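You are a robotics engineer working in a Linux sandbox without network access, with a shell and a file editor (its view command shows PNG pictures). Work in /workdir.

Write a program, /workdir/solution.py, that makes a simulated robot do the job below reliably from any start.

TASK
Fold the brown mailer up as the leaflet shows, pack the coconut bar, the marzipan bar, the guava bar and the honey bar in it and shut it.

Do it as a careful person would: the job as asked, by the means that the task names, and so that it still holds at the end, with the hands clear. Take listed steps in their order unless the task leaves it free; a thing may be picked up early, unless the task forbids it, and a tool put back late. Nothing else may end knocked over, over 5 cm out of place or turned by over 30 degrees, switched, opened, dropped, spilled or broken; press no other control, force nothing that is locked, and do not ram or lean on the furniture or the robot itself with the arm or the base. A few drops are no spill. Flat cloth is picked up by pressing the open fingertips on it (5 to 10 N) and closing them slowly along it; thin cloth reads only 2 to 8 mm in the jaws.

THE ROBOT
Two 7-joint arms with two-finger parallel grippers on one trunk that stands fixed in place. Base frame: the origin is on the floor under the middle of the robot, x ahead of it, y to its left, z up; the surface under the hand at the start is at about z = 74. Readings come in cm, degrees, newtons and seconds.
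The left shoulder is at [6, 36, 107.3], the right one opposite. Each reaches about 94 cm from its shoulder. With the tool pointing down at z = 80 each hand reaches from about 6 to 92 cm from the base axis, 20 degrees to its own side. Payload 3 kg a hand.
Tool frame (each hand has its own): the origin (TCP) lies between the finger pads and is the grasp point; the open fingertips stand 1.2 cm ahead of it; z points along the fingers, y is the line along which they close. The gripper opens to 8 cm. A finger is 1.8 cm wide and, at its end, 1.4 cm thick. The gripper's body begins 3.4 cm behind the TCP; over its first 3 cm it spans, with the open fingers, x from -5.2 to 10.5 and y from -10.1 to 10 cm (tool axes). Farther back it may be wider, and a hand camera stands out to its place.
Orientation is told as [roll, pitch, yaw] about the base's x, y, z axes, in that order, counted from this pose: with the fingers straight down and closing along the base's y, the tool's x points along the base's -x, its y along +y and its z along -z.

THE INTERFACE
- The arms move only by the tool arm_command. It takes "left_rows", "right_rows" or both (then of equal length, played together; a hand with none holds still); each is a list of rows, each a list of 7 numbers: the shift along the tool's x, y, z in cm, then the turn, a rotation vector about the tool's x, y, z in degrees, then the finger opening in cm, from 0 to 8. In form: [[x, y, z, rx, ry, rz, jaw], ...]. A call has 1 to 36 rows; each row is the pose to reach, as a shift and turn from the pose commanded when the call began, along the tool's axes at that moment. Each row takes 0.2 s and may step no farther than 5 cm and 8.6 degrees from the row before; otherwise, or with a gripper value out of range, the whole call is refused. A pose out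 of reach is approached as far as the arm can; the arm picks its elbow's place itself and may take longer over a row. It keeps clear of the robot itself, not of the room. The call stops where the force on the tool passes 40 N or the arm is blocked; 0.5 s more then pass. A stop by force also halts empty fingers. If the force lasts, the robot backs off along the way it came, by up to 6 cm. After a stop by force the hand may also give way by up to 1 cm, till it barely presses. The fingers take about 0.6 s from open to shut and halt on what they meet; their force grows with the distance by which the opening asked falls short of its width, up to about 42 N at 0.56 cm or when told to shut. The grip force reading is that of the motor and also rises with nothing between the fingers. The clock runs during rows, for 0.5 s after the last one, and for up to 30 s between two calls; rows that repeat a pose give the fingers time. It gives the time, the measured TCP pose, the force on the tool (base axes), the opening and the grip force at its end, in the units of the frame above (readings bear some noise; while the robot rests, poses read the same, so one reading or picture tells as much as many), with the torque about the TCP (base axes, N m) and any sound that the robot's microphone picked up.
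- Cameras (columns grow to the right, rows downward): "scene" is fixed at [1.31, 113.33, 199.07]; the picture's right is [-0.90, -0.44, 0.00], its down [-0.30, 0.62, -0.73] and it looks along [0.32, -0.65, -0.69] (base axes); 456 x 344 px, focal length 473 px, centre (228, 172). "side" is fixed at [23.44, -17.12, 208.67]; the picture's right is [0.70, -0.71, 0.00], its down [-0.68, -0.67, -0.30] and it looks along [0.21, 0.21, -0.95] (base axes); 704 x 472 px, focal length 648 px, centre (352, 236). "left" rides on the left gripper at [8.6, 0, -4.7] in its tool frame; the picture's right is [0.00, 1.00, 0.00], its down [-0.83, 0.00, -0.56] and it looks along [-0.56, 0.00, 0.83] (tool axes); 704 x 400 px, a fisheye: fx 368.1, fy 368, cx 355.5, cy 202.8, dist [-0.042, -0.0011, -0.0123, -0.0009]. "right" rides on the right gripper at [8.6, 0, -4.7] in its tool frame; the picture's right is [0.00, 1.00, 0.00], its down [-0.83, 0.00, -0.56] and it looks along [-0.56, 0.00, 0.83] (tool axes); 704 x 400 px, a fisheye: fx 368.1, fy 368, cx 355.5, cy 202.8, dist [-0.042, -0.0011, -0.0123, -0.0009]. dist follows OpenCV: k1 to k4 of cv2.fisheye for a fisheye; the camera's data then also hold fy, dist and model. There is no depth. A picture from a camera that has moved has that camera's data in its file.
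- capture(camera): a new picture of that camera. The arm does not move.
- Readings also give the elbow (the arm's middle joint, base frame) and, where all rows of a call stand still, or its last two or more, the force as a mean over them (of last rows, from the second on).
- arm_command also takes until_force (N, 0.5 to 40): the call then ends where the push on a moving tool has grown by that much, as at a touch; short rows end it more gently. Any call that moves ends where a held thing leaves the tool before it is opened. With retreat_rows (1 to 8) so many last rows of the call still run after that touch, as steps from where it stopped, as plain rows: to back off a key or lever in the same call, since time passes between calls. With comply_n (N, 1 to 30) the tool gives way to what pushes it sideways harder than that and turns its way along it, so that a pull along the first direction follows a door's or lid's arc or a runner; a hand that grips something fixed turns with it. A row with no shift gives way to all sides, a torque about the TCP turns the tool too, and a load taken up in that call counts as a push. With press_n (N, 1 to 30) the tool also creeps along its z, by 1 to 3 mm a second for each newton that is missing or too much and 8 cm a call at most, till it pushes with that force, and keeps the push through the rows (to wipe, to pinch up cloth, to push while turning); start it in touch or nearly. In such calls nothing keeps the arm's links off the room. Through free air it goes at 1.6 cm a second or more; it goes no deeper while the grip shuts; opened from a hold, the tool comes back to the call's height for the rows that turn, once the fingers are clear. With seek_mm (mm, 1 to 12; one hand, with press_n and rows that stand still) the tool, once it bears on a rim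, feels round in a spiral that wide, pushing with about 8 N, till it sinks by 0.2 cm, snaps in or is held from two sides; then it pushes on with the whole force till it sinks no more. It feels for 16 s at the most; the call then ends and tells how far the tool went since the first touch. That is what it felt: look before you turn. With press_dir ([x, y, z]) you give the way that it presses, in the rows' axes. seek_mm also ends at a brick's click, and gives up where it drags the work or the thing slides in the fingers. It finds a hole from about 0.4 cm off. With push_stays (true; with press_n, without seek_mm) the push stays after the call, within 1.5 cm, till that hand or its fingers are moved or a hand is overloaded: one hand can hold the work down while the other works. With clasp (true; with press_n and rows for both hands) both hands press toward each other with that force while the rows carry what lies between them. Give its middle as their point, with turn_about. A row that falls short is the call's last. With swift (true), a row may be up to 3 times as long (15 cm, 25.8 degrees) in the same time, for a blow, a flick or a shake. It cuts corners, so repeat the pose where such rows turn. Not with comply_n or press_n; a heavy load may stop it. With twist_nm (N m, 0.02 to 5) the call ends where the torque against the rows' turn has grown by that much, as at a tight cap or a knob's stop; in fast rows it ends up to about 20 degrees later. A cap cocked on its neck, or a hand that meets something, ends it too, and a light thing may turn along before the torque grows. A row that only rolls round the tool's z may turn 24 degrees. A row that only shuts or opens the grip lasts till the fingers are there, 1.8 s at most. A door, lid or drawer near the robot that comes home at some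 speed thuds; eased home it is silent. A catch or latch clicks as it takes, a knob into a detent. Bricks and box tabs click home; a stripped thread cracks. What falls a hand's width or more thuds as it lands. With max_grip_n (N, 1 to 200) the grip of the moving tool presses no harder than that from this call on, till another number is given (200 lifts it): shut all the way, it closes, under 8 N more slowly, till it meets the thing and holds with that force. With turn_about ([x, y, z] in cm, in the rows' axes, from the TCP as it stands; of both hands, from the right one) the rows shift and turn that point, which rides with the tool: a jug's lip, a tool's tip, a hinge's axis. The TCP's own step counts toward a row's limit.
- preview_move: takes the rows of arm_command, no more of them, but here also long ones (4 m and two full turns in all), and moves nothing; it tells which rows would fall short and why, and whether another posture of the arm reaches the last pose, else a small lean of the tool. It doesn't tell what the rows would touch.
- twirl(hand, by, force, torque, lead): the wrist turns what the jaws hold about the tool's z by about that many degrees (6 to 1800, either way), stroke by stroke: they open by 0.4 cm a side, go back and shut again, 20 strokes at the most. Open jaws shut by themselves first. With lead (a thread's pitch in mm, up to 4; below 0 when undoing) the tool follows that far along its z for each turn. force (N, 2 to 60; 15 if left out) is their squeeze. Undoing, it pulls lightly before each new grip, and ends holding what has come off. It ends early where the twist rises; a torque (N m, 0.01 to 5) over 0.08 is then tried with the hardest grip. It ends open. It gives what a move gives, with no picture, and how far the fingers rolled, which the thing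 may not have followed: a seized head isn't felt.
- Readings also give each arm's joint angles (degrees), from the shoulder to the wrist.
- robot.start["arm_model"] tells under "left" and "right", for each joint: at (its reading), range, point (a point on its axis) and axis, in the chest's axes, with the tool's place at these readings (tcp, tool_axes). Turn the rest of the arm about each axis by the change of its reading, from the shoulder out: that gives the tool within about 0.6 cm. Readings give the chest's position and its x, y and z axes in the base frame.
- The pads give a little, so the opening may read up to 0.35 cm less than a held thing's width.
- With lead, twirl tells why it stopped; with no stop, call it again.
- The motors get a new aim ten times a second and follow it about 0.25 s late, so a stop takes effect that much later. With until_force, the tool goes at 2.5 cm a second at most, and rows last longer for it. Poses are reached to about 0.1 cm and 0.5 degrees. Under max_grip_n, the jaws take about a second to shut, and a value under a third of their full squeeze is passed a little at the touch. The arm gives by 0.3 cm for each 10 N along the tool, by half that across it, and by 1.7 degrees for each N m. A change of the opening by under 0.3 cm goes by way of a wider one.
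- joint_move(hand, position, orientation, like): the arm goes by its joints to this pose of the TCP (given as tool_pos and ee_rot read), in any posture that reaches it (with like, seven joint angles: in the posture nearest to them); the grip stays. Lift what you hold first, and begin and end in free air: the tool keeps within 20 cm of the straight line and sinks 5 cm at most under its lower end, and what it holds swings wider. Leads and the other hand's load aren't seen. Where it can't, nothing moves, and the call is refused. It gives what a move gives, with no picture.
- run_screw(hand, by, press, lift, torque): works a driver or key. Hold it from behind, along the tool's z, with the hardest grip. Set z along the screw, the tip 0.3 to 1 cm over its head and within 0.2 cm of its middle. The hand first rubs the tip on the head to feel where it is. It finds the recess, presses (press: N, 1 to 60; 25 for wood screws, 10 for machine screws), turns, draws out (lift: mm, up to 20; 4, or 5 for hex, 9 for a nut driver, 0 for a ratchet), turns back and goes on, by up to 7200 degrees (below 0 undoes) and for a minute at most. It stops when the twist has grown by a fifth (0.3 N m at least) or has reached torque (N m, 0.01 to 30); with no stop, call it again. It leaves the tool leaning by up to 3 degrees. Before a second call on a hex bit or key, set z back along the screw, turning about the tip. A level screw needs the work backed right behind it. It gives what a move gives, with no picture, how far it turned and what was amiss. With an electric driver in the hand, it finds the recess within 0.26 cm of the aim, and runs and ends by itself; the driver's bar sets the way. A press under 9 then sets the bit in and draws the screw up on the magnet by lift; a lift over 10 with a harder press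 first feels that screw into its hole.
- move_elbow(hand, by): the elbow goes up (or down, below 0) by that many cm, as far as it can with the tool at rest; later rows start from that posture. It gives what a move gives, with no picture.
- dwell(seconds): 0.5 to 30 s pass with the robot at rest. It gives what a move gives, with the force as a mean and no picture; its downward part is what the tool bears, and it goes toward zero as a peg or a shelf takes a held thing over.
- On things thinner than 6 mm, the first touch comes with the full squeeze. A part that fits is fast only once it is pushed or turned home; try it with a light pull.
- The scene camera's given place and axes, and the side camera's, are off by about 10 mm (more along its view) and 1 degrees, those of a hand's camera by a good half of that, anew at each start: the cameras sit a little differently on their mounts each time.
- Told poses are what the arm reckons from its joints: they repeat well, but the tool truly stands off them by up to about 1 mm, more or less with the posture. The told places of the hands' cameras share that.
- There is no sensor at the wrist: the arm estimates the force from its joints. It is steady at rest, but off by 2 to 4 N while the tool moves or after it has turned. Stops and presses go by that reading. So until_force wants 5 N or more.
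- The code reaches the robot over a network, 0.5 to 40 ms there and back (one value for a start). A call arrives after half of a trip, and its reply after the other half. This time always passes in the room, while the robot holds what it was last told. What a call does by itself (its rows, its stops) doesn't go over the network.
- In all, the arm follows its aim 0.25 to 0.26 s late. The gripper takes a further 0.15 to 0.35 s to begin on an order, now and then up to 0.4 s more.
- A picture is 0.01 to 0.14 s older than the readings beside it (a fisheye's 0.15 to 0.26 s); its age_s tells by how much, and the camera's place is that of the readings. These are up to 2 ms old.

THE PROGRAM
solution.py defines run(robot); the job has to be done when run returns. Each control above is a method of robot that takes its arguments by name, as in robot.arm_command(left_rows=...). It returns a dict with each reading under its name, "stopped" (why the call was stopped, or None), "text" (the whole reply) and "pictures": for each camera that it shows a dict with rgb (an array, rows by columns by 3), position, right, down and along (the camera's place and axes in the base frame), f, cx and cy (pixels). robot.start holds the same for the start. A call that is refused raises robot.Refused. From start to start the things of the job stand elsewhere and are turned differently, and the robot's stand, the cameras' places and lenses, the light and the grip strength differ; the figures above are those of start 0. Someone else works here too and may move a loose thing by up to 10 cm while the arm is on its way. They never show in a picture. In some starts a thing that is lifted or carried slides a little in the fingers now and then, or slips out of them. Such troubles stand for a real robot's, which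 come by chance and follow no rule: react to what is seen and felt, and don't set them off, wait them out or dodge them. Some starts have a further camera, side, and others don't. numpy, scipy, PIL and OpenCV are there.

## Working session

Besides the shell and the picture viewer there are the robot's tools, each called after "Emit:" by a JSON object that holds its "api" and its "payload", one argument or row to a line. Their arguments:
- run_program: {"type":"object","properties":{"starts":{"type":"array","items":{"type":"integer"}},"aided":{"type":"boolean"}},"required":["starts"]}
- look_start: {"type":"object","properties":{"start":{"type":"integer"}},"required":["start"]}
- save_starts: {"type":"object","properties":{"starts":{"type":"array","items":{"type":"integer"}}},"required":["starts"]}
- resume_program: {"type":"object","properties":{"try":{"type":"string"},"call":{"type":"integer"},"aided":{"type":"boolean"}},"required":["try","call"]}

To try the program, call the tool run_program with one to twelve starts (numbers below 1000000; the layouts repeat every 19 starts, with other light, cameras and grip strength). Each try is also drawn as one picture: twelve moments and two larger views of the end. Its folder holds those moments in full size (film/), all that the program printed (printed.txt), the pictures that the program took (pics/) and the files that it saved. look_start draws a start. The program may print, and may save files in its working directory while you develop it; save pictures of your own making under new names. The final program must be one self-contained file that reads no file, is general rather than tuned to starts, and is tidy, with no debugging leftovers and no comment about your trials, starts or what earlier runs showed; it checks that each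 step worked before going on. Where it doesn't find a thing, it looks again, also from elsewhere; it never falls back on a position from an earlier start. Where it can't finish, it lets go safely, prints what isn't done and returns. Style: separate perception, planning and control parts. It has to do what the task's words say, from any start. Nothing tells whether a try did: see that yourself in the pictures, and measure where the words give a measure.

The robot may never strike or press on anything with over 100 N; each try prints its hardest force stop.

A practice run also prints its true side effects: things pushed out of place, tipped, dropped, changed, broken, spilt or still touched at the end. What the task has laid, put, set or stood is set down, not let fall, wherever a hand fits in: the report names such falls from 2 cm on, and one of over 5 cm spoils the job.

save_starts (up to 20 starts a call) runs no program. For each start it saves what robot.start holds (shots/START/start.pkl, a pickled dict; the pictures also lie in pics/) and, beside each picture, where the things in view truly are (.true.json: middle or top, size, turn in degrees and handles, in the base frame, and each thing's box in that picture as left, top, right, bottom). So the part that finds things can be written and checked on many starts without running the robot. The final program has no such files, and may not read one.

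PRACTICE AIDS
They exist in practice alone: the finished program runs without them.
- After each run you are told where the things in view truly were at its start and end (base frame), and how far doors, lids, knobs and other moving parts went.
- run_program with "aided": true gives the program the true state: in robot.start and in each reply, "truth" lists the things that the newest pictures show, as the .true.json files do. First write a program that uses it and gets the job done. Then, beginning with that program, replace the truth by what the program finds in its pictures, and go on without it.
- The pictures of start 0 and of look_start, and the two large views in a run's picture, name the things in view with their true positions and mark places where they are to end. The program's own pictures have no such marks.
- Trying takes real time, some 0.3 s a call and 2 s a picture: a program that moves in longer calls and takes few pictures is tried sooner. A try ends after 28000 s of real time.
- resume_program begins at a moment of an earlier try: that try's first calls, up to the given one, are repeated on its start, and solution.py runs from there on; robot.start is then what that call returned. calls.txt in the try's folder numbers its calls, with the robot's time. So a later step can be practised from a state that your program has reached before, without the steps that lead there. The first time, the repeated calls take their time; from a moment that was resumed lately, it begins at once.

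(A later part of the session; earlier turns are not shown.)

```bash
cd /workdir && wc -l src/*.py && cat dev/sub.py && cat dev/build.py
```

```text
  184 src/a_geometry.py
  283 src/b_perception.py
  636 src/c_planning.py
  135 src/d_control.py
   79 src/dbg.py
  330 src/e_job.py
 1647 total
def sub(f,*pairs):
    p=f'/workdir/src/{f}.py'; s=open(p).read()
    for a,b in zip(pairs[::2],pairs[1::2]):
        assert s.count(a)==1,(s.count(a),a); s=s.replace(a,b)
    open(p,'w').write(s)
def redef(f,start,new):
    """replace the def/class beginning with `start` (incl. indentation) up to the next one at the same or lower level"""
    import re
    p=f'/workdir/src/{f}.py'; s=open(p).read(); assert s.count('\n'+start)==1,(s.count('\n'+start),start)
    i=s.index('\n'+start)+1; ind=len(start)-len(start.lstrip())
    m=re.compile(r'\n+(?= {0,%d}\S)'%ind).search(s,i); j=m.start() if m else len(s.rstrip())
    open(p,'w').write(s[:i]+new.strip('\n')+s[j:] if new else s[:i]+s[m.end():])
A,B,C,D,E='a_geometry','b_perception','c_planning','d_control','e_job'
# usage: build.py [final] [last=N] [strict=1] [lenient=1] [state=path]
import sys,pickle
o=dict(a.split('=') for a in sys.argv[1:] if '=' in a)
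s=''.join(open(f'/workdir/src/{f}.py').read() for f in('a_geometry','b_perception','c_planning','d_control','e_job'))
if 'final' not in sys.argv:
    st=open(o['state'],'rb').read() if 'state' in o else None
    if st: print('resume at step, call',pickle.loads(st)[:2])
    s+=open('/workdir/src/dbg.py').read()+f"\nLAST={o.get('last',99)}\nSTRICT={o.get('strict',0)}\nLENIENT={o.get('lenient',0)}\nSTATE={st!r}\n"
open('/workdir/solution.py','w').write(s); compile(s,'s','exec')
```

```bash
cd /workdir && cat src/d_control.py src/e_job.py
```

```text
# ----------------------------------------------------------------------------
# Control
# ----------------------------------------------------------------------------

FINGERS_DOWN = np.diag([-1.0, 1, -1])
ROWS_PER_CALL = 36
LEAST_SPIN = {LEFT: -180.0, RIGHT: -125.0}
POSTURE = [0.0, 0.0, 20.0, 140.0, 0.0, 50.0]


def lean_and_spin(rot, side):
    """Split a hand's orientation, with the spin counted within that wrist's range."""
    axis = np.cross(rot[:, 2], [0, 0, 1])
    size = np.linalg.norm(axis)
    lean = axis / max(size, 1e-9) * np.degrees(np.arctan2(size, -rot[2, 2]))
    x = turn(*lean).T @ rot[:, 0]
    spin = np.degrees(np.arctan2(-x[1], -x[0]))
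    return vec(lean[0], lean[1], (spin - LEAST_SPIN[side]) % 360 + LEAST_SPIN[side])


def pose_numbers(pose, side):
    return np.r_[pose.pos, lean_and_spin(pose.rot, side), pose.jaw]


def numbers_pose(n):
    return Pose(n[:3], turn(n[3], n[4], 0) @ turn(0, 0, n[5]) @ FINGERS_DOWN, n[6])


def command_row(start, pose):
    shift = start.rot.T @ (pose.pos - start.pos)
    rotvec = Rotation.from_matrix(start.rot.T @ pose.rot).as_rotvec(degrees=True)
    return [float(value) for value in (*shift, *rotvec, np.clip(pose.jaw, 0, 8))]


class Arms:
    """Plays planned moves and keeps track of what each hand was last told."""

    def __init__(self, robot):
        self.robot = robot
        self.reading = robot.start
        self.aim = {side: self.pose(side) for side in SIDES}
        self.clicks = 0

    def width(self, side):
        return float(self.reading[HAND[side] + "_gripper_width"])

    def force(self, side):
        return vec(*self.reading[HAND[side] + "_force"])

    def pose(self, side):
        rot = Rotation.from_euler("xyz", self.reading[HAND[side] + "_ee_rot"], degrees=True)
        return Pose(vec(*self.reading[HAND[side] + "_tool_pos"]),
                    rot.as_matrix() @ FINGERS_DOWN, self.width(side))

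    def do(self, *moves):
        """Play moves in turn; False if a touch ended a guarded one, or a slip a carrying one."""
        for move in moves:
            if not self._play(move):
                return False
            if move.settle:
                self._adopt(move.paths)
        return True

    def straighten(self, *sides):
        """Rows let the elbows drift; bring them back, with the hands in free air."""
        for side in sides:
            place, angles, joints = ([float(value) for value in self.reading[f"{HAND[side]}_{name}"]]
                                     for name in ("tool_pos", "ee_rot", "joint angles"))
            if abs(joints[2] - POSTURE[2]) < 15 and joints[5] > 0:
                continue
            try:
                self.reading = self.robot.joint_move(hand=HAND[side], position=place, orientation=angles,
                                                     like=POSTURE + joints[6:])
            except self.robot.Refused:
                continue
            self._adopt([side])

    def _adopt(self, sides):
        for side in sides:
            self.aim[side] = self.pose(side)._replace(jaw=self.aim[side].jaw)

    def _rows(self, move):
        """Cut a move's legs into rows; the hands pass their waypoints together."""
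        now = {side: pose_numbers(self.aim[side], side) for side in move.paths}
        rows = {side: [] for side in move.paths}
        for leg in range(max(map(len, move.paths.values()))):
            goal = {}
            for side, path in move.paths.items():
                pose = path[min(leg, len(path) - 1)]
                jaw = now[side][6] if pose.jaw is None else pose.jaw
                goal[side] = pose_numbers(pose._replace(jaw=jaw), side)
            changes = np.array([goal[side] - now[side] for side in goal])
            count = int(np.ceil(max(1, np.linalg.norm(changes[:, :3], axis=1).max() / move.step,
                                    np.linalg.norm(changes[:, 3:6], axis=1).max() / move.swing)))
            for side in goal:
                rows[side] += map(numbers_pose, np.linspace(now[side], goal[side], count + 1)[1:])
            now = goal
        wait = max(move.wait, 2 * move.settle)
        return {side: poses + poses[-1:] * wait for side, poses in rows.items()}

    def _play(self, move):
        rows, options = self._rows(move), move.options
        while any(rows.values()):
            sent = {side: poses[:ROWS_PER_CALL] for side, poses in rows.items()}
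            before = dict(self.aim)
            self.reading = self.robot.arm_command(**options, **{
                HAND[side] + "_rows": [command_row(before[side], pose) for pose in poses]
                for side, poses in sent.items()})
            self.aim.update({side: poses[-1] for side, poses in sent.items()})
            text, stopped = self.reading["text"], self.reading["stopped"]
            self.clicks += "click" in text
            if stopped:
                self._adopt(SIDES)
                slipped = "left the tool" in stopped
                if move.carry if slipped else "until_force" in options:
                    return False
                if not slipped:
                    raise Trouble("the arm was stopped: " + stopped)
                # Card that springs off a finger ends the call too and relaxes both
                # hands, so the idle hand is sent back to its aim with the other rows.
                row = re.search(r"stopped in row (\d+)", text)
                done = int(row.group(1)) if row else ROWS_PER_CALL
                rest = {side: poses[done:] or poses[-1:] for side, poses in rows.items()}
                rows = self._rows(Move({**before, **rest}))
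                continue
            for side, poses in sent.items():
                if re.search(HAND[side] + r" hand[^\n]*short by", text):
                    self._adopt([side])
                    last = len(rows[side]) <= ROWS_PER_CALL
                    if last and np.linalg.norm(self.aim[side].pos - poses[-1].pos) > 1.0:
                        raise Trouble(f"the {HAND[side]} hand could not reach its place")
            rows = {side: poses[ROWS_PER_CALL:] for side, poses in rows.items()}
        return True


# ----------------------------------------------------------------------------
# The job
# ----------------------------------------------------------------------------

ATTEMPTS = 4
MOST_STROKES = 20
GOOD_MATCH = 0.55
FLAT_GRIP = 0.36
SURVEY_SHIFTS = ((0, 0), (8, -9), (-8, 6))


def require(condition, otherwise):
    if not condition:
        raise Trouble(otherwise)


class Job:
    """Runs the steps in order. Each step checks its result and can be done over."""

    def __init__(self, robot):
        self.robot = robot
        self.arms = Arms(robot)
        self.cameras = {side: Camera() for side in SIDES}
        self.table = None
        self.mailer = None
        self.bars = {}
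        self.releases = {}

    @property
    def box(self):
        return self.mailer.frame

    def steps(self):
        return [
            ("find the mailer and the bars", self.survey),
            ("make room on the table", self.make_room),
            ("crease the front wall", self.crease_front),
            ("crease the back wall", self.crease_back),
            ("raise the back wall", self.raise_back),
            *[(f"{what} on the {HAND[side]}", partial(step, side)) for side in (RIGHT, LEFT)
              for what, step in (("fold the ears", self.fold_ears), ("raise the flap", self.raise_side))],
            *[(f"lock the {HAND[side]} wall", partial(self.lock_side, side)) for side in (RIGHT, LEFT)],
            *[(f"pack the {name} bar", partial(self.pack, name)) for name in BAR_TINTS],
            ("fold the tuck flap", self.crease_tuck),
            *[(f"fold the {HAND[side]} wing", partial(self.crease_wing, side)) for side in (RIGHT, LEFT)],
            ("shut the lid", self.shut)]

    def run(self):
        steps = self.steps()
        for index, (title, step) in enumerate(steps):
            if not self.attempt(title, step):
                print("Not done:", "; ".join(title for title, _ in steps[index:]))
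                return
        print("Done: the four bars are in the shut mailer.")

    def attempt(self, title, step):
        for _ in range(ATTEMPTS):
            try:
                step()
                return True
            except (Trouble, ValueError, self.robot.Refused) as trouble:
                print(f"Could not {title}: {trouble}")
                self.back_off()
        return False

    # Hands ---------------------------------------------------------------------

    def back_off(self):
        """Set down what is carried, let go of everything and take both hands clear."""
        self.releases.clear()
        for side in SIDES:
            if self.arms.aim[side].jaw == 0 and self.arms.width(side) > BAR[2] - 0.4:
                self.try_moves([lower_bar(self.arms.pose(side), side)])
        self.try_moves(back_off({side: self.arms.pose(side) for side in SIDES}))

    def try_moves(self, moves):
        for move in moves:
            try:
                self.arms.do(move)
            except (Trouble, self.robot.Refused) as trouble:
                print("Could not back off all the way:", trouble)

    def approach(self, plan):
        """Play a plan's first move, and plan anew till the mailer is still where it was."""
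        for _ in range(ATTEMPTS):
            before = self.box
            self.arms.do(plan()[0])
            mailer, match = fit_mailer(self.views(), self.mailer)
            if match > GOOD_MATCH and mailer.frame.near(before, 0.6, 2.5):
                break
            self.inspect()
            if self.box.near(before, 0.6, 2.5):
                self.arms.do(plan()[0])
                break
        for move in plan()[1:]:
            self.arms.do(move)

    def hold(self, kind, side):
        """Have this hand, and only this one, hold the mailer."""
        if side not in self.releases:
            if self.releases:
                self.arms.do(*kind(self.mailer, side).take)
            else:
                self.approach(lambda: kind(self.mailer, side).take)
            self.releases[side] = kind(self.mailer, side).release
        self.release(-side)
        if kind is deep_hold and self.arms.width(side) > FLAT_GRIP:
            self.arms.do(*seat_pinch(self.box, side))
        if kind is not ear_hold:
            require(0.1 < self.arms.width(side) < 0.6, "the front wall is not flat between the fingers")
        self.mailer = self.mailer.folded({"front": 89})

    def release(self, *sides):
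        for side in sides:
            self.arms.do(*self.releases.pop(side, ()))

    def hold_at_work_place(self, side):
        goal = work_place(self.table)
        self.hold(deep_hold, side)
        if not self.box.near(goal, 3, 5):
            self.arms.do(tow(goal, side))
            self.mailer = self.mailer.placed(goal)
            self.releases[side] = deep_hold(self.mailer, side).release
            self.inspect()

    # Eyes ----------------------------------------------------------------------

    def views(self, sides=SIDES):
        return [View(self.robot.capture(camera=HAND[side])["pictures"][HAND[side]], self.cameras[side],
                     self.arms.width(side), self.arms.pose(-side)) for side in sides]

    def inspect(self, expected=(), from_above=False):
        """Measure the mailer with the free hands' cameras; `expected` gives creases just worked on."""
        expected = dict(expected)
        mailer = self.mailer.folded(expected)
        free = [side for side in SIDES if side not in self.releases]
        from_above = from_above or mailer.folds["back"] < 45
        self.arms.do((view_from_above if from_above else view_from_front)(self.box, free))
        self.arms.straighten(*free)
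        front_is_held = self.releases or mailer.folds["inner", RIGHT] > 80
        changed = list(expected) if front_is_held else ["front", *expected]
        mailer, match = track_mailer(self.views(free), mailer, changed)
        require(match > GOOD_MATCH, "the mailer does not look as it should")
        self.mailer = mailer

    def confirm(self, name, usual, least):
        self.inspect({name: usual})
        require(self.mailer.folds[name] > least, "the fold did not stay")

    def look_for_bars(self, names):
        missing = list(names)
        for move in itertools.chain(*map(survey_moves, SURVEY_SHIFTS)):
            if missing:
                self.arms.do(move)
                missing = self.note_bars(self.views(), missing)
        require(not missing, "not in sight: the bar of " + " and of ".join(missing))

    def note_bars(self, views, names, shaded=False):
        """Remember where the views show these bars; returns the names of those not shown."""
        found = {name: find_bar(views, name, shaded) for name in names}
        self.bars.update({name: bar for name, bar in found.items() if bar})
        return [name for name, bar in found.items() if not bar]

    def look_into_box(self, name, side):
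        """Find a bar in the box or next to it, where it may lie aslant or partly hidden."""
        self.arms.do(view_into(self.box, side, self.arms.aim[side]))
        self.look_for_bars(self.note_bars(self.views([side]), [name], shaded=True))

    # Steps ---------------------------------------------------------------------

    def survey(self):
        for shift in SURVEY_SHIFTS:
            views = []
            for move in survey_moves(shift):
                self.arms.do(move)
                views += self.views()
            mailer = search_mailer(views[-2:], Mailer(Frame(54, -6, 0)), (26, 34), 180)
            mailer, match = fit_mailer(views, mailer, calibrate=True)
            if match > 0.75:
                break
        require(match > 0.75, "the flat mailer is not in sight")
        self.arms.do(view_from_above(mailer.frame, SIDES))
        views += self.views()
        self.mailer, _ = fit_mailer(views, mailer, calibrate=True)
        self.table = find_table(views)
        require(self.table, "the table's edge is not in sight")
        self.look_for_bars(self.note_bars(views, BAR_TINTS))

    def pick(self, name):
        """Pick a bar up, checking its place from just above it; returns the hand that has it."""
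        for _ in range(2 * ATTEMPTS):
            bar = self.bars[name]
            side = side_of(bar, self.box, self.table)
            if is_hemmed_in(bar, self.mailer):
                self.drag(name, side, (27 * side, self.box.local(bar.frame.origin)[1]))
                continue
            self.arms.do(reach_bar(bar, side, self.arms.aim[side]))
            if self.note_bars(self.views([side]), [name]):
                self.look_for_bars([name])
            elif np.linalg.norm(self.bars[name].frame.xy - bar.frame.xy) < 1.5:
                lifted = self.arms.do(*pick_bar(self.bars[name], side))
                require(lifted and abs(self.arms.width(side) - self.bars[name].size[1]) < 0.6,
                        "the bar is not between the fingers")
                return side
        raise Trouble("the bar cannot be made out from close by")

    def drag(self, name, side, goal):
        self.arms.do(*drag_bar(self.bars[name], self.box, goal, side))
        self.look_into_box(name, side)

    def put_aside(self, name):
        if not is_in_the_way(self.bars[name].frame.xy, self.box, self.table):
            return
        side = self.pick(name)
        others = [bar for other, bar in self.bars.items() if other != name]
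        place = parking_place(self.bars[name], others, self.box, self.table)
        require(self.arms.do(*park_bar(self.bars[name], place, side)), "the bar slipped from the fingers")
        self.look_for_bars(self.note_bars(self.views([side]), [name]))
        require(self.bars[name].frame.near(place, 2, 360), "the bar does not lie where it was put")

    def make_room(self):
        for name in sorted(self.bars, key=lambda name: -abs(self.bars[name].frame.xy[1])):
            require(self.attempt(f"put the {name} bar aside", partial(self.put_aside, name)), "a bar is in the way")

    def slide_to_edge(self):
        self.inspect()
        for _ in range(MOST_STROKES):
            if is_at_edge(self.box, self.table):
                return
            self.approach(lambda: slide_stroke(self.box, self.table))
            self.mailer = self.mailer.placed(next_stop(self.box, self.table))
            self.inspect()
        raise Trouble("the mailer does not slide to the table's edge")

    def crease_front(self):
        self.slide_to_edge()
        self.arms.do(*crease_front(self.box))
        self.confirm("front", 50, 25)

    def crease_back(self):
        self.hold_at_work_place(LEFT)
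        self.arms.do(*crease_back(self.box))
        self.release(LEFT)
        self.confirm("back", 25, 15)

    def raise_back(self):
        self.arms.do(*raise_back(self.box))
        self.confirm("back", 65, 50)

    def fold_ears(self, side):
        self.hold_at_work_place(-side)
        self.arms.do(*fold_ears(self.box, side))
        ears = ("front ear", side), ("back ear", side)
        self.inspect(dict.fromkeys(ears, 85), from_above=True)
        require(all(self.mailer.folds[ear] > 55 for ear in ears), "an ear did not stay folded")

    def raise_side(self, side):
        self.hold_at_work_place(-side)
        self.arms.do(*raise_side(self.box, side))
        self.confirm(("outer", side), 25, 14)

    def lock_side(self, side):
        self.inspect()
        if side == RIGHT:
            self.hold(deep_hold, RIGHT)
        self.hold(ear_hold if side == RIGHT else deep_hold, -side)
        self.inspect({"front": 87, "back": 87})
        require(min(self.mailer.folds["front"], self.mailer.folds["back"]) > 76, "a wall slipped from the hold")
        clicks = self.arms.clicks
        self.arms.do(*roll_side(self.box, side))
        for _ in range(ATTEMPTS):
            self.arms.do(*seat_tab(self.box, side))
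            if self.arms.clicks > clicks:
                break
        self.arms.do(*leave_side(self.box, side))
        require(self.arms.clicks > clicks, "the tab did not click home")
        self.mailer = self.mailer.folded(
            {(name, side): 89.5 for name in ("front ear", "back ear", "outer", "top", "inner")})

    def pack(self, name):
        self.release(*SIDES)
        self.inspect()
        packed = [bar for other, bar in self.bars.items() if other != name and is_inside(bar, self.box)]
        side = side_of(self.bars[name], self.box, self.table)
        slot, height = free_slot(packed, self.box, side)
        if not is_inside(self.bars[name], self.box):
            side = self.pick(name)
            if not self.arms.do(*pack_bar(self.bars[name], self.box, slot, height, side)):
                print(f"The {name} bar slipped from the fingers.")
        self.look_into_box(name, side)
        require(is_inside(self.bars[name], self.box), "the bar is not in the box")
        astray = abs(self.box.local(self.bars[name].frame.origin)[0] - slot) > 0.6 + height
        if astray or not is_stowed(self.bars[name], self.box):
            self.drag(name, side, (slot, SLOT_Y))
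        require(is_stowed(self.bars[name], self.box), "the bar lies in the lid's way")

    def crease_tuck(self):
        self.inspect()
        self.hold(leaning_hold, LEFT)
        self.arms.do(*crease_tuck(self.box))
        self.confirm("tuck", 45, 25)

    def crease_wing(self, side):
        self.release(side)
        self.hold(leaning_hold if side == RIGHT else frontal_hold, -side)
        moves = crease_wing(self.box, side)
        self.arms.do(*moves[:3])
        pinched = FLAT_GRIP < self.arms.width(side) < 1.2
        self.arms.do(*moves[3:])
        require(pinched, "the wing was not pinched to the lid")
        self.confirm(("wing", side), 95, 75)

    def shut(self):
        self.release(*SIDES)
        self.inspect({"lid": self.mailer.folds["lid"]})
        if self.mailer.folds["lid"] < 68:
            self.arms.do(*shut_lid(self.mailer))
            self.confirm("lid", 88, 68)
        self.mailer = self.mailer.folded({"tuck": 90})
        over, press, away = press_lid(self.box)
        home = self.arms.do(over, press)
        self.arms.do(away)
        require(home, "the lid does not go all the way down")
        self.confirm("lid", 90, 82)


def run(robot):
    Job(robot).run()
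```

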